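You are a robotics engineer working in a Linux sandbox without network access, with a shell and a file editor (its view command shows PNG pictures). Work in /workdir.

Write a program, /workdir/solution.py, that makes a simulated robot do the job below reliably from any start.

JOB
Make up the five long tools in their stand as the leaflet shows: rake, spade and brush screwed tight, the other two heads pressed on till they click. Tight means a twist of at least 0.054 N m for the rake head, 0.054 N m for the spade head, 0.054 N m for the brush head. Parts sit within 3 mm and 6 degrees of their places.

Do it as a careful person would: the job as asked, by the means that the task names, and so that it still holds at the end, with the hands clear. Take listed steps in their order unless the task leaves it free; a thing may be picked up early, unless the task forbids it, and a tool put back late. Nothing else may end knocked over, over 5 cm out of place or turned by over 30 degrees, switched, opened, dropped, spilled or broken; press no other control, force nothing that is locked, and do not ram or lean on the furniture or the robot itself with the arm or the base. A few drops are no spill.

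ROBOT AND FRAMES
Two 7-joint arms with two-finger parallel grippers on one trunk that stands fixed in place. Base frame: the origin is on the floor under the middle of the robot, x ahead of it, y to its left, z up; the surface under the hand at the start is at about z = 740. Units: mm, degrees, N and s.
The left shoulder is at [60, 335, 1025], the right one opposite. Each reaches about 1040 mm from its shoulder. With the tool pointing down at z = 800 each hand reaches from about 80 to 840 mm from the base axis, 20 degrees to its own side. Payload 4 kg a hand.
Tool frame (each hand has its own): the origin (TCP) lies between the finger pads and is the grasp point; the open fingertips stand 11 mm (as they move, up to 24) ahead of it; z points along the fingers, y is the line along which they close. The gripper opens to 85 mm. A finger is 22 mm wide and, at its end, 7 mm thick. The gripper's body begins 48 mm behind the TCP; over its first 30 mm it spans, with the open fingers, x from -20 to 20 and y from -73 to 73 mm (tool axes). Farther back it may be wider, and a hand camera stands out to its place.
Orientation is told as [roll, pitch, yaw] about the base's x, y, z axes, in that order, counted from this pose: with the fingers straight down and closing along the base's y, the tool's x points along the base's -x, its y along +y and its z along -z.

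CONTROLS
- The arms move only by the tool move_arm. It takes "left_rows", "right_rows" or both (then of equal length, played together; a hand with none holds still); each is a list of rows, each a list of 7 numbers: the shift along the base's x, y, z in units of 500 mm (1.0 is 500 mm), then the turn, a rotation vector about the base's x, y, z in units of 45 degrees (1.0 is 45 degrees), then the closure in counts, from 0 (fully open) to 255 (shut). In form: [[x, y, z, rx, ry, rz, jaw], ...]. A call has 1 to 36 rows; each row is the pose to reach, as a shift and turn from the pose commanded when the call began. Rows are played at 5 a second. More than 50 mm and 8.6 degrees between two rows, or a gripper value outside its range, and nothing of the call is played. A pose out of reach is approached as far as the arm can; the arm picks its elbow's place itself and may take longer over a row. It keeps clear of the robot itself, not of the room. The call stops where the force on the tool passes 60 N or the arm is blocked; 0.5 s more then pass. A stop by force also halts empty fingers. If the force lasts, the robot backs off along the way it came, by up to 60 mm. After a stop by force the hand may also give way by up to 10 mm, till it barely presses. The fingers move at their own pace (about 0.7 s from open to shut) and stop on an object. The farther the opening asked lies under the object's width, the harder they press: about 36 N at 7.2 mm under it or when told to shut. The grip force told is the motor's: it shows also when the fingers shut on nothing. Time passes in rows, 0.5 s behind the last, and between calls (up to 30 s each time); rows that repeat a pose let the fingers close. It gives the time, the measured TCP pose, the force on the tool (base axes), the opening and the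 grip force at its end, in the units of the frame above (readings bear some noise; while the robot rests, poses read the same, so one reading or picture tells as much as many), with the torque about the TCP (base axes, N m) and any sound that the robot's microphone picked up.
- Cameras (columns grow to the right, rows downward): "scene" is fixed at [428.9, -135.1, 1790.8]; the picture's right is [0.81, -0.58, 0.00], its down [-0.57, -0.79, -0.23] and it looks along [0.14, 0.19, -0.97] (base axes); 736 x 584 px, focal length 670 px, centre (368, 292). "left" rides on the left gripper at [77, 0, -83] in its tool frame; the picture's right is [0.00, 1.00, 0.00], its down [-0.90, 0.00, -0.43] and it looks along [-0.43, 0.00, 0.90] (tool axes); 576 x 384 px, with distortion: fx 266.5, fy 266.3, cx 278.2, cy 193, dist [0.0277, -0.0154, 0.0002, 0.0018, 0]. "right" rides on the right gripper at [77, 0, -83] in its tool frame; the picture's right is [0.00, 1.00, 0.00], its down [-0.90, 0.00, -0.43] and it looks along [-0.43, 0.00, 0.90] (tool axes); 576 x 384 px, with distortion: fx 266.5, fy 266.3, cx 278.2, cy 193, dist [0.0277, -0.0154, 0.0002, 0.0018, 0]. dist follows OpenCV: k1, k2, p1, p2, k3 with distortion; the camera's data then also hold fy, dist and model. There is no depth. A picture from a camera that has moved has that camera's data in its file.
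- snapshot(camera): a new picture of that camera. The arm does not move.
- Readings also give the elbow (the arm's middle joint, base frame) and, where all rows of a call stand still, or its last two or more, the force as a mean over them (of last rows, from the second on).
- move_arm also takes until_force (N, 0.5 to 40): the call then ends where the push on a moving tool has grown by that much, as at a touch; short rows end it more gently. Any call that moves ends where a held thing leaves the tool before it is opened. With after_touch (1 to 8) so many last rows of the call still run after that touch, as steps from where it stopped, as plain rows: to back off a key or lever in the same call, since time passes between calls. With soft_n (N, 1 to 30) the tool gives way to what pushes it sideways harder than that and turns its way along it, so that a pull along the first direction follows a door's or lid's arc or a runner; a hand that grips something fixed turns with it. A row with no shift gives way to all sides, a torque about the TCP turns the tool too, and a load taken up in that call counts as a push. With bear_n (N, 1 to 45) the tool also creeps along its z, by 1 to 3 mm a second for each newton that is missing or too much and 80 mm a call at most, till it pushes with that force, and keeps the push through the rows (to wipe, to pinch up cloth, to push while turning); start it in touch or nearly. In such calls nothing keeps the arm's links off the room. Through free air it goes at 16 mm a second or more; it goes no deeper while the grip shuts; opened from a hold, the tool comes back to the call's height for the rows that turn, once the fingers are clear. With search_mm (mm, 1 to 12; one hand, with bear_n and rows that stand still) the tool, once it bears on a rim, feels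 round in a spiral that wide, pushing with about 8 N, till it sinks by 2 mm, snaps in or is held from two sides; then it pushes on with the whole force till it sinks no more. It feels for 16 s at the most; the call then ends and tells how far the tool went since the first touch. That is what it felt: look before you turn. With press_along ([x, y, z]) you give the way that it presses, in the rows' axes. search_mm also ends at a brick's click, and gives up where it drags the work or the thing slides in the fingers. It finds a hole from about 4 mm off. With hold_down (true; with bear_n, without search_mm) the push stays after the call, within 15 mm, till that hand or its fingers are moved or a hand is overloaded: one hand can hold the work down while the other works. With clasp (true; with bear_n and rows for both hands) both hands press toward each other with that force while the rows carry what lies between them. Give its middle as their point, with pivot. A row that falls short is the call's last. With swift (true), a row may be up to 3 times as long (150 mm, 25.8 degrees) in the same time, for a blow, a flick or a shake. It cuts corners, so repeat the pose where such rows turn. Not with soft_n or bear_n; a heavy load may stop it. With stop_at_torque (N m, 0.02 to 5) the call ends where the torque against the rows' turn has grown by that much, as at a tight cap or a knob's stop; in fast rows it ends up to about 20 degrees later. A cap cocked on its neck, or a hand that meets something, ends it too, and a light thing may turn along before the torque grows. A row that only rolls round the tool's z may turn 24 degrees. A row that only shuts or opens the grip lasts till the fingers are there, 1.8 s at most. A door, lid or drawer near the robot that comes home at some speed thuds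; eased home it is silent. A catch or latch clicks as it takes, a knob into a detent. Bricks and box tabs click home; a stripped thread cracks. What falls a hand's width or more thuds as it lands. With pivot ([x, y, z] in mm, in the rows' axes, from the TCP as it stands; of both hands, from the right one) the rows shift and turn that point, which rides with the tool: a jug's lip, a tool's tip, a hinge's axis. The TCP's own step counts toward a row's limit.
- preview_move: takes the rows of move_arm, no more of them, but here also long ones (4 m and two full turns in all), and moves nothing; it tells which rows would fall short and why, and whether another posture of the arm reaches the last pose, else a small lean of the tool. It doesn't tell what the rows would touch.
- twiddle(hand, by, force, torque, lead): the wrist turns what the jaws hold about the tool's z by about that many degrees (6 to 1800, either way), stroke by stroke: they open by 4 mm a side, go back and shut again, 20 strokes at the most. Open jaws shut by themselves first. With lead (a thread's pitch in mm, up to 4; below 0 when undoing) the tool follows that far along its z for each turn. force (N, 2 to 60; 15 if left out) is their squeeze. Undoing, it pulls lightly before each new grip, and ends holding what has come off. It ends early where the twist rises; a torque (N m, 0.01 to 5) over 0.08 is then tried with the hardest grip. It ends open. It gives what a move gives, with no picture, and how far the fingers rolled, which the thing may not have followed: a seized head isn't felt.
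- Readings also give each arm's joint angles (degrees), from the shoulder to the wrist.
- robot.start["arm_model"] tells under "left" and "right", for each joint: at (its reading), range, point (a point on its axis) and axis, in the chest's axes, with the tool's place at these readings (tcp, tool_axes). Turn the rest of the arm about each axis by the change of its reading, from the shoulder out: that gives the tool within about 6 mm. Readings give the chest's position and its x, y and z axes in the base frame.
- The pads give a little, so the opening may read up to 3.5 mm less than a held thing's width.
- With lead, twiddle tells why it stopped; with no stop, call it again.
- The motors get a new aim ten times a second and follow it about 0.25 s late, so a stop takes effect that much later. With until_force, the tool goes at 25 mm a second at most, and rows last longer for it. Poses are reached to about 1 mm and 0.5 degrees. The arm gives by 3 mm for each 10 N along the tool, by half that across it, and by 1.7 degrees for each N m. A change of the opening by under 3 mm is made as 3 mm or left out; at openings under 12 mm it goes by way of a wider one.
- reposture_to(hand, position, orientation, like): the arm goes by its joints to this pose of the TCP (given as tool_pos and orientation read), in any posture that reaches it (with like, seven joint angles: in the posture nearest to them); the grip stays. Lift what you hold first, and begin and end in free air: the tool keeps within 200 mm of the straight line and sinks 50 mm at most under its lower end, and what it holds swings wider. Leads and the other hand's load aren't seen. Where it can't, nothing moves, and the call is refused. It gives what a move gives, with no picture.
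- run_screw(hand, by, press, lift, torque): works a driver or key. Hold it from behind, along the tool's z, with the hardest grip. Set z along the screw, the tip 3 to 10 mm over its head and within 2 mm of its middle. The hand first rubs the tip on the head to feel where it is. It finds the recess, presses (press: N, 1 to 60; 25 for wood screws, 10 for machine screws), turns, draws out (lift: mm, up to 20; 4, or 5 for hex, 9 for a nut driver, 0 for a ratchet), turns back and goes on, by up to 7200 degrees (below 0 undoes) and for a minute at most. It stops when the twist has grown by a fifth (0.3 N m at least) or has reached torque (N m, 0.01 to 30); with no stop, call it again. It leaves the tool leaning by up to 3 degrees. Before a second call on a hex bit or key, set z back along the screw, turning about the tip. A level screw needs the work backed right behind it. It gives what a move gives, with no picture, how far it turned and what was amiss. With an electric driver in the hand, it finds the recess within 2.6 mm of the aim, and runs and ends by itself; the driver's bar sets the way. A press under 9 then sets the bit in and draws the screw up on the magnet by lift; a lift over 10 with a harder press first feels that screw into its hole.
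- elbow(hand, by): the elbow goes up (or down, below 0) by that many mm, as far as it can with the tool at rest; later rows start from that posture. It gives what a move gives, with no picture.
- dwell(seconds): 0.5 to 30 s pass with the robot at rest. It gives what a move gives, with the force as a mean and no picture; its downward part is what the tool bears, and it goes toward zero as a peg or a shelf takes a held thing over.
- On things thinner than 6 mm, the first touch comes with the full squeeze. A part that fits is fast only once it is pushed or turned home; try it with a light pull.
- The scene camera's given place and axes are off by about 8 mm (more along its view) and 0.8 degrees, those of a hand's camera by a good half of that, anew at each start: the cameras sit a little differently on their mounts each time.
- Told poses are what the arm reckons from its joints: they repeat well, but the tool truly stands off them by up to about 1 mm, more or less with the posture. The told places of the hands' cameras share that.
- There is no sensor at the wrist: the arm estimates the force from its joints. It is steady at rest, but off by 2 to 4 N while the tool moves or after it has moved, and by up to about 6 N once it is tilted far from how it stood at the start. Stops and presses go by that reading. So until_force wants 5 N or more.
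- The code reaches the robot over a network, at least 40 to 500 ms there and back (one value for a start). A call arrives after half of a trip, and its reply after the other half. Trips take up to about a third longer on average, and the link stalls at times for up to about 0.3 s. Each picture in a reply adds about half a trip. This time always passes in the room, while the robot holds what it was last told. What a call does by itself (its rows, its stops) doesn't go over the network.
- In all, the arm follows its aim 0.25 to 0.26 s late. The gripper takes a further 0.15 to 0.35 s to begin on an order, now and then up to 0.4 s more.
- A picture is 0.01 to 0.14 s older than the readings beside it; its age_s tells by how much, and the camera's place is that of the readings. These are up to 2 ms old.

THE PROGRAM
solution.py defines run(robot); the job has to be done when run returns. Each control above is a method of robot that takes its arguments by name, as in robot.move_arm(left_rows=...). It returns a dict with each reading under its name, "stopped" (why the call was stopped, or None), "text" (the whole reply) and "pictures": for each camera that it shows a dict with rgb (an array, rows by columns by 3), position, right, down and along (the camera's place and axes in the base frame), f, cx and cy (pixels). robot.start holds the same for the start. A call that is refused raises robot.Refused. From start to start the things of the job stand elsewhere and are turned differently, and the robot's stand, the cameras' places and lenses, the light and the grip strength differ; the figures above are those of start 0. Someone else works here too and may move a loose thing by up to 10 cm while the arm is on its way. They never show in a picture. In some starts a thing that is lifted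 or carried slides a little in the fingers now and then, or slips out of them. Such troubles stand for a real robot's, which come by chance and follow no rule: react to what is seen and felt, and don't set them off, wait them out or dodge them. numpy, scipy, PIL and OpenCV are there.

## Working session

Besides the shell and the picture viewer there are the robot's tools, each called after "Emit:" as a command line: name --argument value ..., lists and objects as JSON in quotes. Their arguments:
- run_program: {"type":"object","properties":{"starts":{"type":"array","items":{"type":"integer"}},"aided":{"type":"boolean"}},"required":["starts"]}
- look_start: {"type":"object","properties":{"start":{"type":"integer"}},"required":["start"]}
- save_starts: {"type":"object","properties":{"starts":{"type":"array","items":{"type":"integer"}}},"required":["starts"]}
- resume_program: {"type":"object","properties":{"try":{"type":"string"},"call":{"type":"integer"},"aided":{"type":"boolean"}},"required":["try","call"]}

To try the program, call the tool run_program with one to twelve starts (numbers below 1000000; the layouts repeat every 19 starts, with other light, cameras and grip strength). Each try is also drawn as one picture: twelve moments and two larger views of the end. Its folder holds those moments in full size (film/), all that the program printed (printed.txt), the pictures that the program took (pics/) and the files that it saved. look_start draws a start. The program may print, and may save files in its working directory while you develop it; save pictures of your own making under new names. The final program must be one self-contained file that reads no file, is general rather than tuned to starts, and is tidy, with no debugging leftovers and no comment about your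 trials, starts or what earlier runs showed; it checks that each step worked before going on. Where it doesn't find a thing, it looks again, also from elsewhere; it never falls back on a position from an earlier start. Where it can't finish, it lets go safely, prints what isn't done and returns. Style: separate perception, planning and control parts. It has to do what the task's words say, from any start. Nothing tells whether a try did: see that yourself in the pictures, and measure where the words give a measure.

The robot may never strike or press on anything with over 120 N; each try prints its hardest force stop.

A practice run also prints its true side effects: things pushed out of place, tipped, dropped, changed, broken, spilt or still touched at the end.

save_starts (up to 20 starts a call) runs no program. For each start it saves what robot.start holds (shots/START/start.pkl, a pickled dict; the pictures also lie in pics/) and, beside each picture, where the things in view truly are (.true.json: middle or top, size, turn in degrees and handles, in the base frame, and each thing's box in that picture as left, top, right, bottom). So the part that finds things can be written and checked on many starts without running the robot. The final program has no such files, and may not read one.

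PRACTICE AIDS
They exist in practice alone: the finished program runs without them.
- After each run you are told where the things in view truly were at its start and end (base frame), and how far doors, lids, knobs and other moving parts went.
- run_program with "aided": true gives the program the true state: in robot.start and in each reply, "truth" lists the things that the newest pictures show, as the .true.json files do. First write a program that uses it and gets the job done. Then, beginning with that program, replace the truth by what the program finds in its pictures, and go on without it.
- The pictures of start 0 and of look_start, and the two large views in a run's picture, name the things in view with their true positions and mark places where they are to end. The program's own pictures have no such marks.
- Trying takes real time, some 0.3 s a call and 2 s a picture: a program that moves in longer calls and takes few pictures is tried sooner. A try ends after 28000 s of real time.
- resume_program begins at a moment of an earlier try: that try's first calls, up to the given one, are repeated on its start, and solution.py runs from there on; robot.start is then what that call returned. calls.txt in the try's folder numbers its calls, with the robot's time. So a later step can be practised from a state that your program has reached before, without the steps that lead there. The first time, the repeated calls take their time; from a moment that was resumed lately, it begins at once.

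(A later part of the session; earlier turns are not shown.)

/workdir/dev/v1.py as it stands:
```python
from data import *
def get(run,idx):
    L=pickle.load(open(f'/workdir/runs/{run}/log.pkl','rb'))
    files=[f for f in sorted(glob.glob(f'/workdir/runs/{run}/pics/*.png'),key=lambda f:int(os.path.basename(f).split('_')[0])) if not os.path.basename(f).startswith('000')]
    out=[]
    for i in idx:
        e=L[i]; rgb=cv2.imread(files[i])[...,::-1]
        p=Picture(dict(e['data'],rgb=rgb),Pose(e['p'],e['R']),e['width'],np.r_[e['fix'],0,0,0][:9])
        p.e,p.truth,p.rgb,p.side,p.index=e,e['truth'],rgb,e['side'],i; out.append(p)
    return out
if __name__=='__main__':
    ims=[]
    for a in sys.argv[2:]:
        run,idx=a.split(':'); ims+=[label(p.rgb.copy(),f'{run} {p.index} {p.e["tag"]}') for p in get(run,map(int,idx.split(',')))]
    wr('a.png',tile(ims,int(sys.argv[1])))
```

```bash
cd /workdir/src; cat p3_plans.py
```

```text
# ======================================================================================================
# Planning: looks, grasps, and the ways into the stand
# ======================================================================================================

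CAMERA_AXIS = unit([-0.43, 0.0, 0.90])
STRAIGHT_DOWN = 25.5    # the lean at which a hand's camera looks straight down
TABLE_GAP = 1.5         # left between the fingers and the table
SCREW_OPENING = 22.0


def look_pose(target, distance, camera_side=0.0, lean=STRAIGHT_DOWN):
    R = tool_axes(camera_side, lean)
    return Pose(target - R @ (distance * CAMERA_AXIS + CAMERA_PLACE), R)


def close_looks(part):
    """Lists of poses for a look at a part from above and, to tell how high a raised part is, for one at a slant."""
    return [[look_pose(part.middle, distance, side, lean) for distance in (230.0, 300.0, 370.0)
             for side in (0.0, 40.0, -40.0) for lean in leans]
            for leans in [(STRAIGHT_DOWN, 12.0, 40.0), (55.0, -5.0)][:1 + part.raised]]


def inspection(stand, slot, distance=235.0, side=0.0, lean=62.0):
    """From here the camera sees one whole tool and the marks on the stand."""
    return look_pose(stand.hole(slot) + 55.0 * Z, distance, stand.inward + side, lean)


def between(a, b, count):
    shift, twist = a.way_to(b)
    return [Pose(a.p + share * shift, Rotation.from_rotvec(share * twist, degrees=True).as_matrix() @ a.R)
            for share in np.linspace(0.0, 1.0, count)]


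@dataclass(frozen=True)
class Style:
    """A way of taking a part."""
    side: float         # the bearing of the camera from a lying part's tip, or from a standing part's face
    lean: float
    play: float         # the room between each finger and the part
    askew: float = 0.0  # the angle by which the fingers will swing the part into line
    back: float = 0.0   # how much nearer to its base than usual the part is taken; below 0, a head goes by its bulk
    high: float = 0.0   # how much less deep than usual the fingers go
    roll: float = 0.0   # the hand's tilt towards one finger


@dataclass(frozen=True, eq=False)
class Grasp:
    """Where the fingers take a part, how wide they are before and after, and how it then sits in the tool's frame."""
    pose: Pose
    opening: float
    width: float
    held: Part
    style: Style = None
    cost: float = 0.0

    @property
    def hover(self):
        return self.pose.shifted(-90.0 * self.pose.R[:, 2])

    @property
    def lifted(self):
        return self.pose.shifted(45.0 * Z)


def grasp_of(part, style, cost=0.0):
    kind, sin, cos = part.kind, np.sin(np.radians(style.lean)), np.cos(np.radians(style.lean))
    tip_height = TABLE_GAP + style.high + FINGER_HALF_WIDTH * abs(sin)
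    width = kind.width if style.back >= 0.0 else 2 * kind.bulk[0]
    if part.steep:
        facing = bearing(part.pose.R[:, 0]) + style.side
        model = Part.standing(kind, part.pose.p, facing) if part.axis[2] > 0 else part
        foot = part.at(0.0 if part.axis[2] > 0 else kind.hold)
        tip = foot + heading(facing) * FINGER_HALF_WIDTH * cos * np.sign(sin) + tip_height * Z
    else:
        flat, hold = Part.lying(kind, part.middle, bearing(part.axis)), kind.hold - style.back
        model = Part(kind, flat.pose.turned(turn(Z, style.askew), flat.at(min(hold - 9.0, kind.length - 7.5))))
        facing = bearing(model.axis) + style.side
        rise, slant = flat.at(7.0)[2] - TABLE - tip_height, sin * np.cos(np.radians(style.side))
        edge = min((FINGER_HALF_WIDTH - rise * slant) / cos, rise * cos / slant if slant > 0.01 else np.inf)
        tip = (model.at(hold) - heading(bearing(model.axis)) * edge) * [1, 1, 0] + (TABLE + tip_height) * Z
    R = tool_axes(facing, style.lean)
    pose = Pose(tip - R[:, 2] * fingertip(width), R)
    if style.roll:
        pose = pose.turned(turn(model.axis, style.roll), model.at(7.0))
    held = model.rolled(90.0 * part.on_edge).held_by(pose)
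    if part.raised and not part.steep:
        tilt = turn(np.cross(part.axis, Z), part.slope - flat.slope)
        pose = pose.turned(tilt, flat.middle).shifted(part.middle - flat.middle)
    return Grasp(pose, width + 2 * style.play, width, held, style, cost)


@lru_cache(maxsize=None)
def suited(kind, style):
    """A style for a lying part, drawn back along a head's socket till the fingers miss its bulk. None if that
    leaves too little to hold, or if the open fingers would land on the part."""
    part = Part.lying(kind, np.zeros(2), 0.0)
    whole, bulk = Space(part_blocks(part)), Space(part_blocks(part)[-1:])
    by_socket = kind.role == "head" and style.back >= 0.0
    for back in np.arange(8.0 if by_socket else 1.0):
        grasp = grasp_of(part, replace(style, back=style.back + back))
        wide, shut = (placed(hand_shape(round(opening)), grasp.pose.p, grasp.pose.R) for opening in (grasp.opening, grasp.width))
        if whole.room(wide) > 1.5 and (not by_socket or bulk.room(shut) > 0.5):
            return grasp.style
    return None


def grasps_in(part, styles, cost_of):
    """The grasps in those of the styles that suit a part, the best first."""
    styles = styles if part.steep else filter(None, (suited(part.kind, style) for style in styles))
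    return sorted((grasp_of(part, style, cost_of(style)) for style in styles), key=lambda grasp: grasp.cost)


def fitting_grasps(part):
    """Grasps with which a part can go straight into the stand."""
    if part.raised:
        return []
    if part.steep:
        leans = (38.0, 46.0, 54.0, 33.0)
        styles = [Style(side, lean, play) for lean in leans for side in np.arange(0.0, 360.0, 15.0) for play in (7.0, 4.0)]
    else:   # upright fingers reach deepest round a head's thin socket
        leans = (0.0, -5.0, -12.0, -19.0) if part.kind.role == "head" else (-12.0, -5.0, -19.0)
        styles = [Style(0.0, lean, play, askew) for lean in leans for play in (6.0, 4.0)
                  for askew in ((0.0, 180.0) if part.kind is FERRULE else (0.0,))]
    weight = 3.0 if part.kind.role == "head" else 1.0
    return grasps_in(part, styles, lambda style: weight * abs(style.lean - leans[0]) + 4 * (7.0 - style.play))


def moving_grasps(part):
    """Grasps that only have to bring a part to a better spot on the table."""
    spare = 2.0 if part.raised else 0.0     # its height is less well known
    if part.steep:
        leans = (12.0, -12.0, 25.0, 38.0, 52.0) if part.axis[2] > 0 else (-12.0, -25.0, -38.0)
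        styles = [Style(side, lean, play, high=spare + high) for lean in leans for side in np.arange(0.0, 360.0, 20.0)
                  for play, high in ((7.0, 0.0), (4.0, 0.0), (4.0, 2.0))]
    else:
        bulky = part.kind in (TAMPER, WIPER) and not part.on_edge
        backs = (0.0, 20.0, 38.0) if part.kind.role == "handle" else (0.0, -27.0) if bulky else (0.0,)
        styles = [Style(side, lean, play, askew, back, spare + high, roll)
                  for lean in (0.0, 12.0, -12.0, 25.0, 38.0, 52.0) for side in (0.0, 180.0)
                  for askew in (0.0, 15.0, -15.0, 30.0, -30.0)
                  for play, high, roll in ((11.0, 0.0, 0.0), (6.0, 0.0, 0.0), (6.0, 2.0, 0.0), (5.0, 3.0, 12.0), (5.0, 3.0, -12.0))
                  for back in backs]
    return grasps_in(part, styles, lambda style: abs(style.lean) / 4 + 15 * abs(style.back) / part.kind.hold + abs(style.askew)
                     + abs(style.roll) + 3 * (11.0 - style.play) + 5 * style.high)


def release_of(held, width):
    """The grasp that sets a held part on the table as it would rest there, or as near to that as the hand can.
    A wiper that is held on edge is tipped so far that it falls flat."""
    kind, opening = held.kind, width + 14.0

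    def unrest(tool):
        part = held.carried_to(tool)
        on_edge = max(abs(part.pose.R[2, 1]) - 0.5, 0.0) if kind is WIPER else 0.0
        slope = min(abs(part.slope - kind.rest[1]), 90.0 - part.slope if kind is FERRULE else np.inf)
        return slope + 100 * on_edge + 10 * abs(tool.R[2, 1])

    tool = min((Pose(np.zeros(3), tool_axes(0.0, lean, roll)) for lean in np.arange(-20.0, 55.0)
                for roll in (0.0, 12.0, -12.0, 45.0, -45.0)), key=unrest)
    fingers = tool.world(np.concatenate(finger_bodies(width) + finger_bodies(opening))) - TABLE_GAP * Z
    lowest = np.concatenate([fingers, *corners_of([held.carried_to(tool)])])[:, 2].min()
    return Grasp(tool.shifted((TABLE - lowest) * Z), opening, width, held)


def carrying(held, goal):
    """The tool pose that brings a held part to where `goal` is."""
    R = goal.pose.R @ held.pose.R.T
    return Pose(goal.pose.p - R @ held.pose.p, R)


@dataclass(frozen=True, eq=False)
class Fitting:
    """The tool poses of a part's way into the stand."""
    home: Pose
    drop: float         # how far above its home the part is clear of the stand and the handle
    rise: float         # how far the open fingers go up as they leave; they duck under the bulk of a head
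    swing: float

    @staticmethod
    def of(held, seated, swing):
        seated = Part(seated.kind, seated.pose.turned(turn(Z, swing)))
        drop, rise = {"handle": (HOLE_DEPTH, 15.0), "ferrule": (HANDLES[0].length - GRIP_LENGTH, 15.0),
                      "head": (10.0, -15.0)}[seated.kind.role]
        return Fitting(carrying(held, seated), drop, rise, swing)

    @property
    def away(self):
        return -heading(bearing(self.home.R[:, 2]))

    @property
    def above(self):
        return self.home.shifted((self.drop + 6.0) * Z)

    @property
    def entry(self):
        return self.above.shifted(10.0 * Z)

    @property
    def approach(self):
        return self.entry.shifted(55.0 * self.away)

    @property
    def withdrawn(self):
        return self.home.shifted(60.0 * self.away + self.rise * Z)

    def sighting(self, dot, distance):
        """From here the camera sees both the held part and the marks on the stand."""
        lean = np.degrees(np.arccos(-self.home.R[2, 2]))
        return look_pose(dot, distance, bearing(-self.away), min(lean, 62.0))


@dataclass(frozen=True, eq=False)
class Stroke:
    """A clockwise swing of the level hand round the socket of a head."""
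    axis: np.ndarray
    first: float
    last: float

    @property
    def angle(self):
        return self.first - self.last

    def at(self, share):
        R = tool_axes(self.first - share * self.angle, 78.0)
        return Pose(self.axis + 2.0 * Z - R[:, 2] * (fingertip(2 * SOCKET_RADIUS) - 8.0), R)

    def through(self, start, end):
        count = int(np.ceil(abs(end - start) * self.angle / 8.0))
        return [self.at(share) for share in np.linspace(start, end, count + 1)[1:]]

    @property
    def entry(self):
        return self.at(0.5).shifted(-55.0 * self.at(0.5).R[:, 2])


@dataclass(frozen=True, eq=False)
class Press:
    """The level hand with shut fingers over the top of a head."""
    axis: np.ndarray
    length: float
    side: float

    @property
    def over(self):
        R = tool_axes(self.side, 78.0)
        return Pose(self.axis + (self.length + FINGER_HALF_WIDTH + 14.0) * Z - R[:, 2] * (fingertip(0.0) - 3.0), R)

    @property
    def entry(self):
        return self.over.shifted(-55.0 * heading(self.side))


class Planner:
    """Plans for one arm in the world as it is known, while the other arm rests."""

    def __init__(self, chain, q, world, others=()):
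        self.chain, self.q, self.world, self.others = chain, q, world, list(others)

    def reach(self, opening, load=None, world=None):
        return Reach(self.chain, obstacles(world or self.world) + self.others, opening, load)

    def look(self, poses):
        """Postures for those of the poses that are in reach and free for the open hand."""
        reach = self.reach(85.0)
        for pose in poses:
            if self.chain.stretch(pose) > 10.0 and reach.hand_room([pose]) > 15.0:
                yield from (q for _, q in reach.postures([pose], self.q)[:2])

    def pick(self, part, grasp, margin=2.5):
        """(cost, posture) over the part for a grasp, or None."""
        poses = [grasp.hover, grasp.pose, grasp.lifted]
        if min(self.chain.stretch(pose) for pose in poses) < 10.0:
            return None
        reach = self.reach(grasp.opening, world=self.world.without(part))
        room = reach.hand_room(between(grasp.hover, grasp.pose, 7) + between(grasp.pose, grasp.lifted, 4))
        postures = reach.postures(poses, self.q) if room > margin else []
        doubt = 5 * max(8.0 - room, 0.0) + 40 * self.world.missed.count((part.kind, grasp.style.side, grasp.style.lean))
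        return (grasp.cost + postures[0][0] + doubt, postures[0][1]) if postures else None

    def fit(self, held, slot, aside=0.0):
        """(cost, fitting, postures to sight it from) for bringing a held part into the stand, or None."""
        kind, world = held.kind, self.world
        near = self.reach(kind.width + 14.0, world=replace(world, fitted={f for f in world.fitted if f[1] != slot}))
        laden, found = self.reach(kind.width, held), []
        round_part = kind in (FERRULE, BRUSH, TAMPER)
        swings = (15.0, 30.0) if round_part else (3.0, 10.0, 20.0, 30.0) if kind.screwed else ()
        for swing in (0.0, *np.outer(swings, (1, -1)).flat):
            fitting = Fitting.of(held, world.stand.seated(kind, slot), swing)
            poses = [fitting.approach, fitting.above, fitting.home, fitting.withdrawn]
            for distance in (215.0, 250.0, 290.0) if near.hand_room(poses) > 5.0 else ():
                sighting = fitting.sighting(world.stand.dot(slot) + aside * heading(world.stand.yaw), distance)
                clear = laden.hand_room([sighting]) > 12.0 and laden.hand_room(between(sighting, poses[0], 6)) > 5.0
                postures = near.postures([sighting, *poses], self.q) if clear else []
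                if postures:
                    found.append((postures[0][0] + abs(swing) * (1 if round_part else 15), fitting, [q for _, q in postures]))
                    break
            if found and (found[-1][0] < 45.0 or not round_part):
                break
        return min(found, key=lambda plan: plan[0], default=None)

    def pick_and_fit(self, part, slot):
        """(cost, grasp, posture) for the best grasp that takes a part straight into the stand, or None."""
        best, fits = None, {}
        for grasp in fitting_grasps(part):
            if best is not None and grasp.cost > best[0] - 15.0:
                break
            pick, lean = self.pick(part, grasp), grasp.style.lean
            if pick is not None and lean not in fits:
                fits[lean] = self.fit(grasp.held, slot)
            if pick is not None and fits[lean] is not None and (best is None or pick[0] < best[0]):
                best = (pick[0], grasp, pick[1], fits[lean][0])
        return None if best is None else (best[0] + best[3], best[1], best[2])

    def pick_to_move(self, part):
        """(cost, grasp, posture) for the best grasp that gets a part off its spot, or None."""
        best = None
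        for grasp in moving_grasps(part):
            if best is not None and grasp.cost > best[0] - 15.0:
                break
            pick = self.pick(part, grasp)
            if pick is not None and (best is None or pick[0] < best[0]):
                best = (pick[0], grasp, pick[1])
        return best

    def put_down(self, held, width, suits):
        """Yields (part, grasp, posture) for free spots where a held part can be let go."""
        world, grasp, kind = self.world, release_of(held, width), held.kind
        part = held.carried_to(grasp.pose)
        reach, space = self.reach(grasp.opening), Space(obstacles(world)[1:])
        stands, choices = kind is FERRULE and part.steep, []
        spots = grid(np.arange(world.front + 50.0, 780.0, 30.0), np.arange(world.border + 40.0, world.wall - 60.0, 30.0), 0.0)
        spots = spots.reshape(-1, 3)
        for direction in np.arange(-135.0, 181.0, 45.0):
            shape = usual_shapes(kind)[1] if stands else Part.lying(kind, np.zeros(2), direction)
            spheres = placed(part_shape(shape), spots, np.eye(3))
            room = np.minimum(space.room(spheres), spheres[..., 0].min(axis=1) - world.front - 20.0)
            costs = np.linalg.norm(spots[:, :2] - [540.0, 0.6 * self.chain.shoulder[1]], axis=1) - 4 * room.clip(0, 50)
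            choices += [(costs[i] + abs(direction) / 2, direction, Part(kind, shape.pose.shifted(spots[i])))
                        for i in np.flatnonzero(room > 10.0)]
        for _, direction, there in sorted(choices, key=lambda choice: choice[0])[:200]:
            spin_by = turn(Z, direction - (0.0 if stands else bearing(part.axis)))
            moved = replace(grasp, pose=grasp.pose.turned(spin_by, part.middle).shifted((there.middle - part.middle) * [1, 1, 0]))
            poses = [moved.lifted, moved.pose, moved.hover]
            postures = reach.postures(poses, self.q) if reach.hand_room(poses) > 8.0 else []
            if postures and suits(there):
                yield there, moved, postures[0][1]

    def lead_in(self, slot, side, poses):
        """(cost, posture) for looking at a tool, such that the arm can go on from there through some poses."""
        reach = self.reach(85.0)
        for distance in (235.0, 270.0):
            view = inspection(self.world.stand, slot, distance, side - self.world.stand.inward)
            postures = reach.postures([view, *poses], self.q) if reach.hand_room([view]) > 15.0 else []
            if postures:
                return postures
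        return []

    def screwing(self, head):
        """(cost, stroke, postures to look from) for the widest stroke round a head on its stud, or None."""
        world, axis = self.world, self.world.stand.seated(head, head.slot).pose.p
        reach = self.reach(SCREW_OPENING, world=replace(world, fitted={f for f in world.fitted if f[1] != head.slot}))
        sides = world.stand.inward + np.arange(50.0, -51.0, -5.0)
        poses = [Stroke(axis, side, side).at(0.0) for side in sides]
        free = [reach.hand_room([pose]) > 6.0 and self.chain.stretch(pose) > 10.0 for pose in poses]
        strokes = [Stroke(axis, sides[a], sides[b]) for a in range(len(sides)) for b in range(a + 6, len(sides))
                   if all(free[a:b + 1])]
        for stroke in sorted(strokes, key=lambda stroke: -stroke.angle):
            poses = [stroke.entry, *map(stroke.at, (0.5, 0.0, 0.5, 1.0))]
            postures = self.lead_in(head.slot, stroke.last + stroke.angle / 2, poses)
            if postures:
                return postures[0][0] - stroke.angle, stroke, [q for _, q in postures]
        return None

    def pressing(self, head):
        """(cost, press, postures to look from) for pressing a head on, or None."""
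        axis = self.world.stand.seated(head, head.slot).pose.p
        for side in self.world.stand.inward + np.array([0.0, 20.0, -20.0]):
            press = Press(axis, head.length, side)
            postures = self.lead_in(head.slot, side, [press.entry, press.over])
            if postures:
                return postures[0][0], press, [q for _, q in postures]
        return None
```

```bash
cd /workdir/dev; cat logtail.py; echo ------; cat data.py; echo ------; cat t51.py; echo ------; cat t52.py; echo -----; cat exp2.py; ls ../runs | tail -40 | tr '\n' ' '
```

```text
import pickle, sys, time, traceback, json
LOG, CALLS, STATE, SNAPS = [], [], {"t": 0.0}, []
_T0 = time.process_time()
_TRACE = open("trace.txt", "w")
_print = print


def note(*what):
    _print(f"[{STATE['t']:.0f}s c{len(CALLS)} p{len(LOG)}]", *what, file=_TRACE, flush=True)


def print(*what):
    note("PRINT", *what)
    _print(f"{STATE['t']:.0f}", *[str(w)[:300] for w in what])


def dump(part):
    return None if part is None else (part.kind.name, part.pose.p, part.pose.R)


class Spy:
    def __init__(self, robot):
        self.robot, self.start, self.Refused = robot, robot.start, robot.Refused

    def __getattr__(self, name):
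        def call(**k):
            try:
                reply = getattr(self.robot, name)(**k)
            except self.Refused as e:
                CALLS.append(dict(name=name, args=k, refused=str(e)))
                note("   refused", name, str(e)[:200])
                raise
            STATE["t"], STATE["reply"] = reply.get("time_s", STATE["t"]), reply
            CALLS.append(dict(name=name, args=k, reply={a: b for a, b in reply.items() if a not in ("pictures", "truth")}))
            if reply.get("heard"): note("   heard", reply["heard"])
            if reply.get("stopped") and "until_force" not in k: note("   STOPPED", name, reply["stopped"])
            return reply
        return call


_picture0 = Hand.picture


def _picture(self):
    pic = _picture0(self)
    reply = STATE["reply"]
    data = reply["pictures"][self.side]
    pic.truth = reply.get("truth", [])
    names = [f.name for f in traceback.extract_stack()[:-1] if not f.name.startswith("<") and f.name not in ("look", "looks", "g")]
    f, w = sys._getframe(1), STATE["job"].world
    LOG.append(dict(tag=names[-1], side=self.side, data={k: v for k, v in data.items() if k != "rgb"}, p=self.pose.p - self.fix[6:], R=self.pose.R,
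                    width=self.width, truth=pic.truth, fix=self.fix, load=dump(self.load), task=STATE.get("task"), call=len(CALLS),
                    part=dump(f.f_locals.get("part")) if isinstance(f.f_locals.get("part"), Part) else None,
                    loose=[dump(p) for p in w.loose], fitted=set(w.fitted),
                    stand=None if w.stand is None else (w.stand.top, w.stand.yaw), limits=(w.front, w.wall, w.border, w.leaflet)))
    return pic


Hand.picture = _picture


def snap():
    job = STATE["job"]; w = job.world
    SNAPS.append(dict(call=len(CALLS), loose=[dump(p) for p in w.loose], fitted=set(w.fitted), stand=(w.stand.top, w.stand.yaw),
                      limits=(w.front, w.wall, w.border, w.leaflet), done=[(k.name, s) for k, s in job.done], busy=job.busy and job.busy.side,
                      hands={h.side: dict(jaw=h.jaw, opening=h.opening, fix=h.fix) for h in job.hands}))


def traced(cls, name, show=lambda *a: "", after=None):
    f = getattr(cls, name)
    def g(self, *a, **k):
        if name == "make_up": STATE["task"] = (a[0].name, a[1]); snap()
        if show: note(name, show(*a), f"cpu {time.process_time() - _T0:.0f}" if name in ("make_up", "take_stock", "clear_the_way") else "")
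        r = f(self, *a, **k)
        if after: note("  ", name, "->", after(self, r, *a))
        return r
    setattr(cls, name, g)


def nearest(part, truth):
    ts = [t for t in truth if t["name"].split()[0] == part.kind.name.split()[0]]
    if not ts: return "no truth"
    t = min(ts, key=lambda t: np.linalg.norm(t["centre"] - part.middle))
    return f"err {(part.middle - t['centre']).round(1)} tilt {t['tilt']}"


def yaw_of(kind, truth):
    ts = {t["name"].split()[0]: t for t in truth}
    return f"yaw {wrap(2 * (ts[kind.name]['yaw'] - ts['tool']['yaw'])) / 2:.0f}" if kind.name in ts and "tool" in ts and kind.role == "head" else ""


def seen_by(name, show):
    f = globals()[name]
    def g(*a, **k):
        r = f(*a, **k)
        note("    ", name, show(r, *a))
        return r
    globals()[name] = g


def stand_err(stand, truth):
    ts = [t for t in truth if t["name"] == "tool stand"]
    return "none" if stand is None else "" if not ts else f"err {(stand.top[:2] - ts[0]['centre'][:2]).round(1)} z {stand.top[2]:.1f} yaw {wrap(stand.yaw - ts[0]['yaw']):.1f}"


seen_by("refit_loose", lambda r, pic, w, part: f"q {r[0]:.2f} moved {(r[1].middle - part.middle).round(1)} {nearest(r[1], pic.truth)}")
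seen_by("refit_held", lambda r, pic, held: f"q {r[0]:.2f} moved {(r[1].pose.p - held.pose.p).round(1)} {np.linalg.norm(held.pose.way_to(r[1].pose)[1]):.1f}deg w {pic.opening} {nearest(r[1].carried_to(pic.tool), pic.truth)}")
seen_by("refit_stand", lambda r, pics, w: stand_err(r, [t for pic in pics for t in pic.truth]))
seen_by("refit_seated", lambda r, pic, w, kind, slot: f"q {r[0]:.2f} h {r[1]:.1f} true {nearest(w.stand.seated(kind, slot), pic.truth)} {yaw_of(kind, pic.truth)}")
seen_by("calibrate", lambda r, pics, stand: "none" if r is None else f"{len(pics)} pics fix {r[0].round(1)} {stand_err(r[1], pics[-1].truth)}")
seen_by("find_limits", lambda w, *a: f"front {w.front} wall {w.wall} border {w.border} leaflet {w.leaflet[0].round()} {w.leaflet[1:]}")
seen_by("find_parts", lambda r, pics, w, wanted, fallen: f"{len(r)}/{len(wanted)} " + " ".join(
    f"{p.kind.name[:3]}:{q:.2f}" + ("" if min([np.linalg.norm(p.middle - t['centre']) for pic in pics for t in pic.truth if t['name'][:3] == p.kind.name[:3]] or [0]) < 8 else "(WRONG)") for q, p in r))
traced(Job, "make_up", lambda kind, slot: f"{kind.name} {slot}")
traced(Job, "fit", lambda hand, kind, slot: f"{kind.name} {slot}")
traced(Job, "pick", lambda part, hand, grasp, *a: f"{part.kind.name} {part.middle.round()} {hand.side} {np.round(list(vars(grasp.style).values())).tolist()}")
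for _name in ("put_down", "screw", "press", "survey", "take_stock", "clear_the_way", "finish"):
    traced(Job, _name)
traced(Hand, "sink", None, lambda h, r, depth, force, *a: f"{'touch' if r else 'free'} of {depth:.1f} at {force} N: tcp {h.pose.p} f {h.force} w {h.width}"
       + ("" if h.load is None else f" base z {h.load.carried_to(h.pose).pose.p[2]:.1f}"))
_swing0 = Hand.swing


def _swing(self, q):
    ok = _swing0(self, q)
    if ok and np.abs(self.q - q).max() > 15: note("   other posture", self.side, self.q.round(), q.round())
    return ok


Hand.swing = _swing
_init0 = Job.__init__


def _init(self, robot):
    STATE["job"] = self
    _init0(self, robot)


Job.__init__ = _init
_run0 = run


def run(robot):
    try:
        _run0(Spy(robot))
    except Exception:
        _print(traceback.format_exc()[-1500:])
    finally:
        print(f"end, cpu {time.process_time() - _T0:.0f}, {len(LOG)} pictures")
        pickle.dump(LOG, open("log.pkl", "wb"))
        pickle.dump((CALLS, SNAPS, robot.start.get("arm_model")), open("calls.pkl", "wb"))
------
from sol import *
import sol, pickle, glob, os, sys, time
exec(open('/workdir/dev/truthw.py').read())
def undump(d):
    return None if d is None else Part([k for k in HANDLES+HEADS+[FERRULE] if k.name==d[0]][0], Pose(d[1], d[2]))
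def load(run, tags=None, fix=None):
    L=pickle.load(open(f'{run}/log.pkl','rb'))
    files=[f for f in sorted(glob.glob(f'{run}/pics/*.png'),key=lambda f:int(os.path.basename(f).split('_')[0])) if not os.path.basename(f).startswith('000')]
    out=[]
    for i,(e,f) in enumerate(zip(L,files)):
        if 'data' not in e or (tags and e['tag'] not in tags): continue
        rgb=cv2.imread(f)[...,::-1]
        p=Picture(dict(e['data'],rgb=rgb),Pose(e['p'],e['R']),e['width'],np.r_[e['fix'] if fix is None else fix[e['side']],0,0,0][:9])
        p.e,p.truth,p.rgb,p.side,p.file,p.index=e,e['truth'],rgb,e['side'],f,i
        out.append(p)
    return out
def things(pics): return list({(t['name'],tuple(t['centre'])):t for p in pics for t in p.truth}.values())
def rgb_of(tone): return (np.exp(tone)-16).clip(0,255).astype(np.uint8)
def wr(name,im): cv2.imwrite('/workdir/dev/'+name,np.ascontiguousarray(im[...,::-1]))
def patch(p,c,yaw,w,h,res):
    a=np.arange(-w/2,w/2,res);b=np.arange(-h/2,h/2,res)
    P=Pose(np.array(c,float),turn(Z,yaw)).world(np.stack(np.broadcast_arrays(a[None,:],-b[:,None],0.0),-1))
    t,ok=p.sample(P);return rgb_of(t),ok
def tile(ims,cols):
    H=max(i.shape[0] for i in ims);W=max(i.shape[1] for i in ims);rows=-(-len(ims)//cols)
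    M=np.zeros((rows*H,cols*W,3),np.uint8)
    for k,i in enumerate(ims): M[k//cols*H:k//cols*H+i.shape[0],k%cols*W:k%cols*W+i.shape[1]]=i
    return M
def label(im,text,sc=0.4):
    im=np.ascontiguousarray(im);cv2.putText(im,str(text),(2,11),0,sc,(255,0,255),1);return im
def world_of(p):
    e=p.e
    return World(*e['limits'],stand=None if e['stand'] is None else Stand(*e['stand']),loose=[undump(d) for d in e['loose']],fitted=set(e['fitted']))
def calls(run,a,b,side):
    C=pickle.load(open(f'/workdir/runs/{run}/calls.pkl','rb'))[0]
    for i in range(a-1,b):
        c=C[i]; r=c.get('reply',{})
        if c['name']=='snapshot' or not r: print(i+1,c['name']); continue
        print(i+1,c['name'][:4],r['time_s'],*[r[f'{side}_{k}'] for k in ('tool_pos','gripper_width','wrist_force')],(r['stopped'] or '')[:50],r.get('heard') or '')
------
from data import *
import re
rows={}
for run in sorted(glob.glob('/workdir/runs/0[23]*_*')):
    if not os.path.exists(run+'/log.pkl') or int(os.path.basename(run)[:3])<29: continue
    L=pickle.load(open(f'{run}/log.pkl','rb')); C=pickle.load(open(f'{run}/calls.pkl','rb'))[0]
    T=[re.sub(r'\s+',' ',l) for l in open(run+'/trace.txt') if 'of 28.0 at 13' in l]
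    base={int(re.search(r' c(\d+) ',l).group(1)):float(l.split()[-1]) for l in T}
    g=lambda e,n:[t for t in e['truth'] if t['name'].startswith(n)]
    for i,e in enumerate(L):
        prev=L[i-1]
        if i>1 and e.get('task') and prev['tag']=='check_hold' and e['tag'] in('come_to','_truth'):
            name=e['task'][0]; kind=[k for k in HEADS if k.name==name][0]
            s=prev['side']
            ks=[k for k in range(prev['call'],e['call']) if k+1 in base]
            tb=g(e,name)[0]['centre'][2]-kind.length/2 if g(e,name) else 0
            txt=' '.join(f"{base[k+1]:.1f}(tcp {C[k]['reply'][f'{s}_tool_pos'][2]+prev['fix'][8]:.1f} f{C[k]['reply'][f'{s}_wrist_force'][2]:.0f} r{(re.findall(r'row (.+?) ',C[k]['reply']['stopped'] or '') or ['-'])[0]})" for k in ks)
            rows.setdefault(name,[]).append(f"{os.path.basename(run)[:3]}_{os.path.basename(run)[9:]:3}{s[0]} true {tb:.0f} err {base[ks[-1]+1]-tb:+.1f} {txt}")
for n,r in rows.items(): print(n); print('\n'.join(r))
------
from v1 import *
def one(p,w,kind,bodies=None):
    home=w.stand.seated(kind,kind.slot); views=[(p,p.grey(w.stand))]
    side=unit(np.cross(Z,home.middle-p.eye.p))
    fits=[fit_part(views,home.rolled(f),home.pose.p,[slide(Z),slide(side),swivel(Z,12.0)],[9.0,2.0,2.0],caution=0.003) for f in (-20,0,20)]
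    q,part=max(fits,key=lambda f:f[0])
    o=Outline.of(bodies_at(part)[:1],p.eye.p,1.5); g,wt=o.match(*views[0],lambda x:x[None])
    return q,part.pose.p[2]-home.pose.p[2],wrap(bearing(part.pose.R[:,0])-w.stand.inward),(g*wt).sum()/max(wt.sum(),1e-6)
for run in sys.argv[1:]:
    L=pickle.load(open(f'/workdir/runs/{run}/log.pkl','rb'))
    idx=[i for i,e in enumerate(L) if e['tag']=='_truth'][:45]
    for p in get(run,idx):
        w=world_of(p); kind=[k for k in HEADS if k.name==p.e['task'][0]][0]
        w.stand=refit_stand([p],w) or w.stand
        g=lambda n:[t for t in p.truth if t['name'].startswith(n)]
        tr=(round(wrap(2*(g(kind.name)[0]['yaw']-w.stand.yaw))/2),g(kind.name)[0]['centre'][2]-kind.length/2-900) if g(kind.name) else None
        az=wrap(bearing(w.stand.hole(kind.slot)-p.eye.p)-w.stand.inward)
        print(run[:3],p.index,kind.name,p.side[0],f'az {az:.0f} true',tr,'q %.2f h %.1f facing %.1f socket %.2f'%one(p,w,kind))
-----
def _truth(self, head, what, sides=(0.0,)):
    for side in sides:
        with suppress(NoWay):
            pic = self.look([inspection(self.world.stand, head.slot, d, side, lean) for d in (235.0, 270.0) for lean in (62.0, 54.0, 70.0)])
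            _say(pic, head, f"{what} {side}")
def _say(pic, head, what):
    g = lambda n: [t for t in pic.truth if t["name"].startswith(n)]
    note("YAW", what, head.name, [(t["centre"], t["tilt"]) for t in g(head.name)], yaw_of(head, pic.truth), "handle", [(t["yaw"], t["centre"][2]) for t in g(COLOURS[head.slot])])
def _nudge(self, head, angle):
    hand, stroke = self.come_to(head, lambda planner: planner.screwing(head))
    a, b = 0.5 + angle / 2 / stroke.angle, 0.5 - angle / 2 / stroke.angle
    hand.open(SCREW_OPENING)
    hand.go(stroke.entry, step=15.0, turn_step=5.0)
    hand.go(stroke.at(0.5), step=12.0)
    hand.follow((SCREW_OPENING, stroke.through(0.5, a)))
    hand.shut()
    _say(hand.picture(), head, f"gripped {hand.pose.p[2]:.1f} {hand.force}")
    hand.go(hand.aim.shifted(4.0 * Z), step=2.0)
    _say(hand.picture(), head, f"lifted {hand.pose.p[2]:.1f} {hand.force}")
    hand.follow((0.0, [p.shifted(4.0 * Z) for p in stroke.through(a, b)]))
    _say(hand.picture(), head, f"turned {hand.pose.p[2]:.1f} {hand.force}")
    hand.sink(14.0, 13.0)
    _say(hand.picture(), head, f"pushed {hand.pose.p[2]:.1f} {hand.force}")
    hand.open(SCREW_OPENING)
    hand.follow((SCREW_OPENING, stroke.through(b, 0.5)))
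    hand.go(stroke.entry, step=15.0)
def _wrap(name, angles):
    f = getattr(Job, name)
    def g(self, head):
        if head in (RAKE, SPADE, WIPER):
            _truth(self, head, "placed", (0.0, 40.0, -40.0))
            for angle in angles[head.name]:
                _nudge(self, head, angle)
                _truth(self, head, f"nudged {angle}", (0.0, 40.0, -40.0))
        r = f(self, head)
        if head in (RAKE, SPADE, WIPER): _truth(self, head, "fastened", (0.0, 40.0, -40.0))
        return r
    setattr(Job, name, g)
_wrap("screw", dict(rake=[15.0], spade=[-15.0]))
_wrap("press", dict(wiper=[-10.0]))
LEAFLET[2:] = [LEAFLET[2][:2], LEAFLET[3][1:]]
026_start13 026_start14 026_start15 026_start16 026_start17 026_start18 026_start7 027_start12 028_start10 028_start11 028_start12 028_start13 028_start2 028_start4 028_start7 028_start8 029_start10 029_start11 029_start12 029_start13 029_start3 029_start8 030_start32 030_start33 030_start37 030_start43 030_start53 030_start63 030_start73 030_start85 030_start93 031_start33 032_start53 033_start53 034_start53 035_start53 036_start53 037_start53 038_start53 039_start53 
```

```bash
cd /workdir/src; cat s1_picture.py
```

```text
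# ======================================================================================================
# Perception: pictures, and the outlines of things in them
# ======================================================================================================

class Picture:
    """A picture of a hand's camera. The nine numbers of `fix` correct the camera's told place on the hand (mm),
    its told axes (degrees), and the told place of the hand itself (mm)."""

    def __init__(self, data, tool, opening, fix):
        self.tone = np.log(np.asarray(data["rgb"], np.float32) + 16.0)  # a colour cast only shifts these values
        self.told_tool, self.opening = tool, opening
        self.focal = np.array([data["f"], data.get("fy", data["f"])])
        self.centre, self.lens = np.array([data["cx"], data["cy"]]), np.array(data.get("dist", np.zeros(5)), float)
        axes = Rotation.from_matrix(np.array([data["right"], data["down"], data["along"]]).T).as_matrix()
        self.told = Pose(np.array(data["position"], float), axes)
        self.correct(fix)

    def correct(self, fix):
        """Sets the camera's place, and marks what the fingers hide from there."""
        self.eye, self.tool = self.corrected(fix).shifted(fix[6:]), self.told_tool.shifted(fix[6:])
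        self.clear = np.ones(self.tone.shape[:2], np.float32)
        margin = 0.5 if self.opening < 40.0 else 2.5 if np.any(fix) else 7.0
        self.clear = self.behind([self.tool.world(corners) for corners in finger_bodies(self.opening)], margin).clear

    def corrected(self, fix):
        return Pose(self.told.world(fix[:3]), self.told.R @ Rotation.from_rotvec(fix[3:6], degrees=True).as_matrix())

    def behind(self, bodies, margin=2.0):
        """The same picture, less what some convex bodies (arrays of corners) hide."""
        rest = copy(self)
        rest.clear = self.clear.copy()
        for corners in bodies:
            corners = np.linspace(corners, corners[:, None], 5).reshape(-1, 3) if len(corners) < 20 else corners
            local = self.eye.local(corners)
            corners = corners[local[:, 2] > np.abs(local[:, :2]).max(axis=1) / 1.5]
            if len(corners) > 2:
                hull = cv2.convexHull(self.project(corners).round().astype(np.int32))
                cv2.fillConvexPoly(rest.clear, hull, 0)
                cv2.polylines(rest.clear, [hull], True, 0, 1 + round(2 * margin / self.pixel_size(corners.mean(axis=0))))
        return rest

    def project(self, points, eye=None):
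        local = (eye or self.eye).local(points)
        x, y = np.moveaxis((local[..., :2] / np.maximum(local[..., 2:], 1.0)).clip(-1.5, 1.5), -1, 0)
        k1, k2, p1, p2, k3 = self.lens
        r2 = x * x + y * y
        gain = 1 + r2 * (k1 + r2 * (k2 + r2 * k3))
        bent = [x * gain + 2 * p1 * x * y + p2 * (r2 + 2 * x * x), y * gain + p1 * (r2 + 2 * y * y) + 2 * p2 * x * y]
        return np.stack(bent, -1) * self.focal + self.centre

    def pixel_size(self, point):
        return max(self.eye.local(point)[2], 30.0) / self.focal[0]

    def read(self, pixels):
        """The tones at a table of pixels, and whether each is in plain view."""
        pixels = np.asarray(pixels, np.float32)
        return (cv2.remap(self.tone, pixels, None, cv2.INTER_LINEAR, borderMode=cv2.BORDER_REPLICATE),
                cv2.remap(self.clear, pixels, None, cv2.INTER_LINEAR) > 0.99)

    def sample(self, points):
        return self.read(self.project(points))

    def grey(self, stand):
        """The tone of the mat round the stand."""
        points = grid(np.arange(-220.0, 130.0, 8.0), np.arange(-270.0, 400.0, 8.0), TABLE) + stand.top * [1, 1, 0]
        tones, seen = self.behind([stand_corners(stand)]).sample(points)
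        tones = tones[seen] if seen.sum() > 30 else self.tone[::8, ::8].reshape(-1, 3)
        warmth = tones[:, 0] - tones[:, 2]
        return np.median(tones[warmth <= np.percentile(warmth, 15) + 0.15], axis=0)


def grid(xs, ys, z):
    return np.stack(np.broadcast_arrays(xs[:, None], ys[None, :], z), -1)


def shifted(image, di, dj):
    """An image whose element [i, j] is the given one's [i + di, j + dj]."""
    return np.roll(image, (-round(di), -round(dj)), (0, 1))


def box(x, y, low, high):
    return np.array([[i * x, j * y, z] for i in (-1, 1) for j in (-1, 1) for z in (low, high)], float)


def turned_body(*rings):
    """The corners of a round body, from its (length along, radius) pairs."""
    return np.array([r * heading(a) + s * Z for s, r in rings for a in range(0, 360, 15)])


def finger_bodies(opening):
    """The fingers and their links as convex bodies in the tool's frame."""
    h, tip = opening / 2, fingertip(opening)
    knee, heel = finger_links(opening)
    finger = [np.r_[box(11.0, 3.5, tip - 1.0, tip) + (h + 3.5) * Y, box(11.0, 6.5, tip - 38.0, tip - 9.0) + (h + 6.5) * Y],
              np.r_[box(19.0, 8.0, tip - 52.0, tip - 37.0) + (h + 8.0) * Y, box(19.0, 8.0, -85.0, -75.0) + 13.0 * Y],
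              np.r_[box(14.5, 7.5, -7.5, 9.0) + [0.0, *knee], box(14.5, 7.5, -7.5, 7.5) + [0.0, *heel]]]
    return [body * [1, side, 1] for body in finger for side in (-1, 1)]


def stand_corners(stand):
    return stand.pose.world(box(*STAND_HALF, -STAND_HEIGHT, 0.0))


@lru_cache(maxsize=None)
def bodies_of(kind):
    """A part as convex bodies: (material, corners in the part's frame)."""
    if kind.role == "handle":
        return [(COLOURS[kind.slot], box(8.0, 8.0, 0.0, GRIP_LENGTH)),
                ("wood", turned_body((GRIP_LENGTH, SHAFT_RADIUS), (SHAFT_END - 3.0, SHAFT_RADIUS), (SHAFT_END, 3.3))),
                ("brass", turned_body((SHAFT_END, STUD_RADIUS), (kind.length - 1.5, STUD_RADIUS), (kind.length, 1.2)))]
    if kind is FERRULE:
        return [("copper", turned_body((0.0, 8.0), (15.0, 8.0))),
                ("bore", turned_body((15.0, 5.3))), ("bore", turned_body((0.0, 5.3)))]
    blade = np.array([[x, side * y, s] for s, y in ((17, 6.5), (22.5, 11.5), (38.5, 11.2), (52, 0))
                      for side in (-1, 1) for x in (-0.9, 0.9)])
    sponge = np.concatenate([box(8.0, 10.5, 20.5, 42.5), box(4.5, 14.0, 20.5, 42.5), box(4.5, 10.5, 17.0, 46.0),
                             box(6.6, 12.6, 18.4, 44.6), box(7.0, 13.0, 20.5, 42.5), box(7.0, 10.5, 18.0, 45.0)])
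    bulk = {RAKE: [("steel", box(1.5, 14.0, 17.0, 27.0))]
            + [("tine", box(1.2, 1.2, 27.0, 44.0) + y * Y) for y in np.linspace(-12.8, 12.8, 5)],
            SPADE: [("steel", blade)],
            BRUSH: [("bristle", turned_body((17.0, 5.5), (40.0, 7.5)))],
            TAMPER: [("cork", turned_body((17.0, 10.6), (41.0, 13.5), (42.0, 12.5)))],
            WIPER: [("sponge", sponge)]}[kind]
    return [("brass", turned_body((0.0, SOCKET_RADIUS), (SOCKET_LENGTH, SOCKET_RADIUS), (17.0, 5.5)))] + bulk


def bodies_at(part):
    return [(material, part.pose.world(corners)) for material, corners in bodies_of(part.kind)]


def corners_of(parts):
    return [corners for part in parts for _, corners in bodies_at(part)]


def tool_corners(world):
    """What stands up out of the stand."""
    return [np.maximum(corners, [-np.inf, -np.inf, world.stand.top[2]]) for corners in corners_of(world.in_stand())]


# Next to the mat's grey: the range of lightness, of red less green, and of green less blue.
MATERIALS = {
    "red": ((-1.4, 0.5), (0.35, 1.3), (-0.15, 0.15)),
    "yellow": ((-0.9, 0.5), (-0.03, 0.3), (0.5, 1.5)),
    "green": ((-1.4, 0.45), (-0.8, -0.2), (0.12, 0.75)),
    "blue": ((-1.3, 0.45), (-0.65, -0.13), (-0.8, -0.27)),
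    "white": ((-0.3, 1.0), (-0.08, 0.05), (-0.2, 0.03)),
    "wood": ((-0.3, 0.6), (0.02, 0.2), (0.12, 0.42)),
    "brass": ((-1.3, 0.45), (0.08, 0.47), (0.3, 1.2)),
    "copper": ((-1.45, 0.3), (0.28, 0.9), (0.12, 0.75)),
    "bore": ((-2.0, -0.85), (0.15, 0.8), (-0.07, 0.35)),
    "steel": ((-0.3, 0.9), (-0.07, 0.05), (-0.2, 0.04)),
    "tine": ((-0.6, 0.8), (-0.07, 0.07), (-0.2, 0.05)),
    "bristle": ((-1.7, -0.65), (-0.03, 0.12), (-0.12, 0.08)),
    "cork": ((-0.45, 0.6), (-0.02, 0.26), (0.1, 0.48)),
    "sponge": ((-0.9, 0.35), (0.08, 0.6), (0.6, 1.3)),
}
SHADES = np.array([[1 / 3, 1, 0], [1 / 3, -1, 1], [1 / 3, 0, -1]], np.float32)


def likeness(tones, ranges):
    """How well tones, taken from the mat's, suit a material's ranges: 0 to 1."""
    ranges = np.asarray(ranges, np.float32)
    shades = tones @ SHADES
    out = np.maximum(np.maximum(ranges[..., 0] - shades, shades - ranges[..., 1]), 0) / np.float32([0.3, 0.12, 0.14])
    return np.exp(-np.square(out).sum(-1))


def edginess(step):
    """How clear an edge a step in tone makes: 0 to 1."""
    size = np.sqrt(np.square(step).mean(-1))
    return size / (size + 0.2)


@dataclass(frozen=True, eq=False)
class Outline:
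    """Points on the edges that an eye sees, their outward directions, points well inside, and the material there."""
    points: np.ndarray
    outward: np.ndarray
    inner: np.ndarray
    ranges: np.ndarray

    @staticmethod
    def of(bodies, eye, spacing):
        centre = np.mean([corners.mean(axis=0) for _, corners in bodies], axis=0)
        distance, view = np.linalg.norm(centre - eye), unit(centre - eye)
        plane = np.linalg.svd(view[None])[2][1:]

        def flat(points):
            return (points - eye) @ plane.T * (distance / ((points - eye) @ view))[:, None]

        nearer, columns = [], []
        for material, corners in sorted(bodies, key=lambda body: np.linalg.norm(body[1].mean(axis=0) - eye)):
            ring = corners[cv2.convexHull(flat(corners).astype(np.float32), returnPoints=False)[:, 0]]
            ring = np.r_[ring, ring[:1]]
            starts, sides = flat(ring)[:-1], np.diff(flat(ring), axis=0)
            lengths = np.linalg.norm(sides, axis=1) + 1e-9
            normals = sides[:, ::-1] * [1, -1] / lengths[:, None]
            ends = np.cumsum(lengths)
            along = np.arange(spacing / 2, ends[-1], spacing)
            side = np.searchsorted(ends, along)
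            points = ring[side + 1] + (ring[side] - ring[side + 1]) * ((ends[side] - along) / lengths[side])[:, None]
            shown = np.ones(len(points), bool)
            for other_starts, other_normals in nearer:
                shown &= ((flat(points)[:, None] - other_starts) * other_normals).sum(-1).max(axis=1) > 0.3
            nearer.append((starts, normals))
            outward = normals[side] @ plane
            depth = np.minimum(((flat(points) - flat(corners).mean(axis=0)) * normals[side]).sum(-1), 3.5)
            ranges = np.broadcast_to(MATERIALS[material], (len(points), 3, 2))
            columns.append([column[shown] for column in (points, outward, points - depth[:, None] * outward, ranges)])
        return Outline(*(np.concatenate(column) for column in zip(*columns)))

    @property
    def weights(self):
        """The few points at the ends of a long thing count more than the many along its sides."""
        return np.square(self.outward @ self.outward.T).mean(axis=1) ** -0.7

    def across(self, picture):
        return unit(picture.project(self.points + 0.1 * self.outward) - picture.project(self.points))

    def match(self, picture, grey, move):
        """For each of a batch of motions: how well each point lies on an edge of its colour, and how much it counts."""
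        pixels, across = picture.project(move(self.points)), self.across(picture)
        (inside, seen), (outside, also_seen) = picture.read(pixels - across), picture.read(pixels + across)
        colour = 1.0 if grey is None else likeness(picture.sample(move(self.inner))[0] - grey, self.ranges)
        return edginess(inside - outside) * (0.3 + 0.7 * colour), (seen & also_seen) * self.weights

    def gaps(self, picture, move):
        """For a batch of like motions: how many pixels each point lies from the edge next to it, and how sure that is."""
        pixels, across, steps = picture.project(move(self.points)), self.across(picture), np.linspace(-2.5, 2.5, 11)
        tones, seen = picture.read(pixels[0] + steps[:, None, None] * across)
        slopes = np.square(np.square(np.diff(np.exp(tones), axis=0)).sum(-1)) + 1e-6
        edge = (steps[1:] - 0.25) @ slopes / slopes.sum(axis=0)
        return ((pixels - pixels[0]) * across).sum(-1) - edge, seen.all(axis=0) * edginess(tones[2] - tones[-3]) ** 2


def search(score, spans, steps, finest):
    """The best offsets within some spans: a grid of the given steps first, then finer ones round the best."""
    steps = np.array(steps, float)
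    axes = [np.arange(-np.ceil(span / step), np.ceil(span / step) + 1) for span, step in zip(spans, steps)]
    offsets = np.stack(np.meshgrid(*axes, indexing="ij"), -1).reshape(-1, len(steps)) * steps
    around = np.stack(np.meshgrid(*[(0, -1, 1)] * len(steps), indexing="ij"), -1).reshape(-1, len(steps))
    best = offsets[np.argmax(score(offsets))]
    for _ in range(25):
        choice = np.argmax(score(best + around * steps / 2))
        best = best + around[choice] * steps / 2
        if choice == 0:
            steps = steps / 2
        if steps[0] <= finest:
            break
    return best
```

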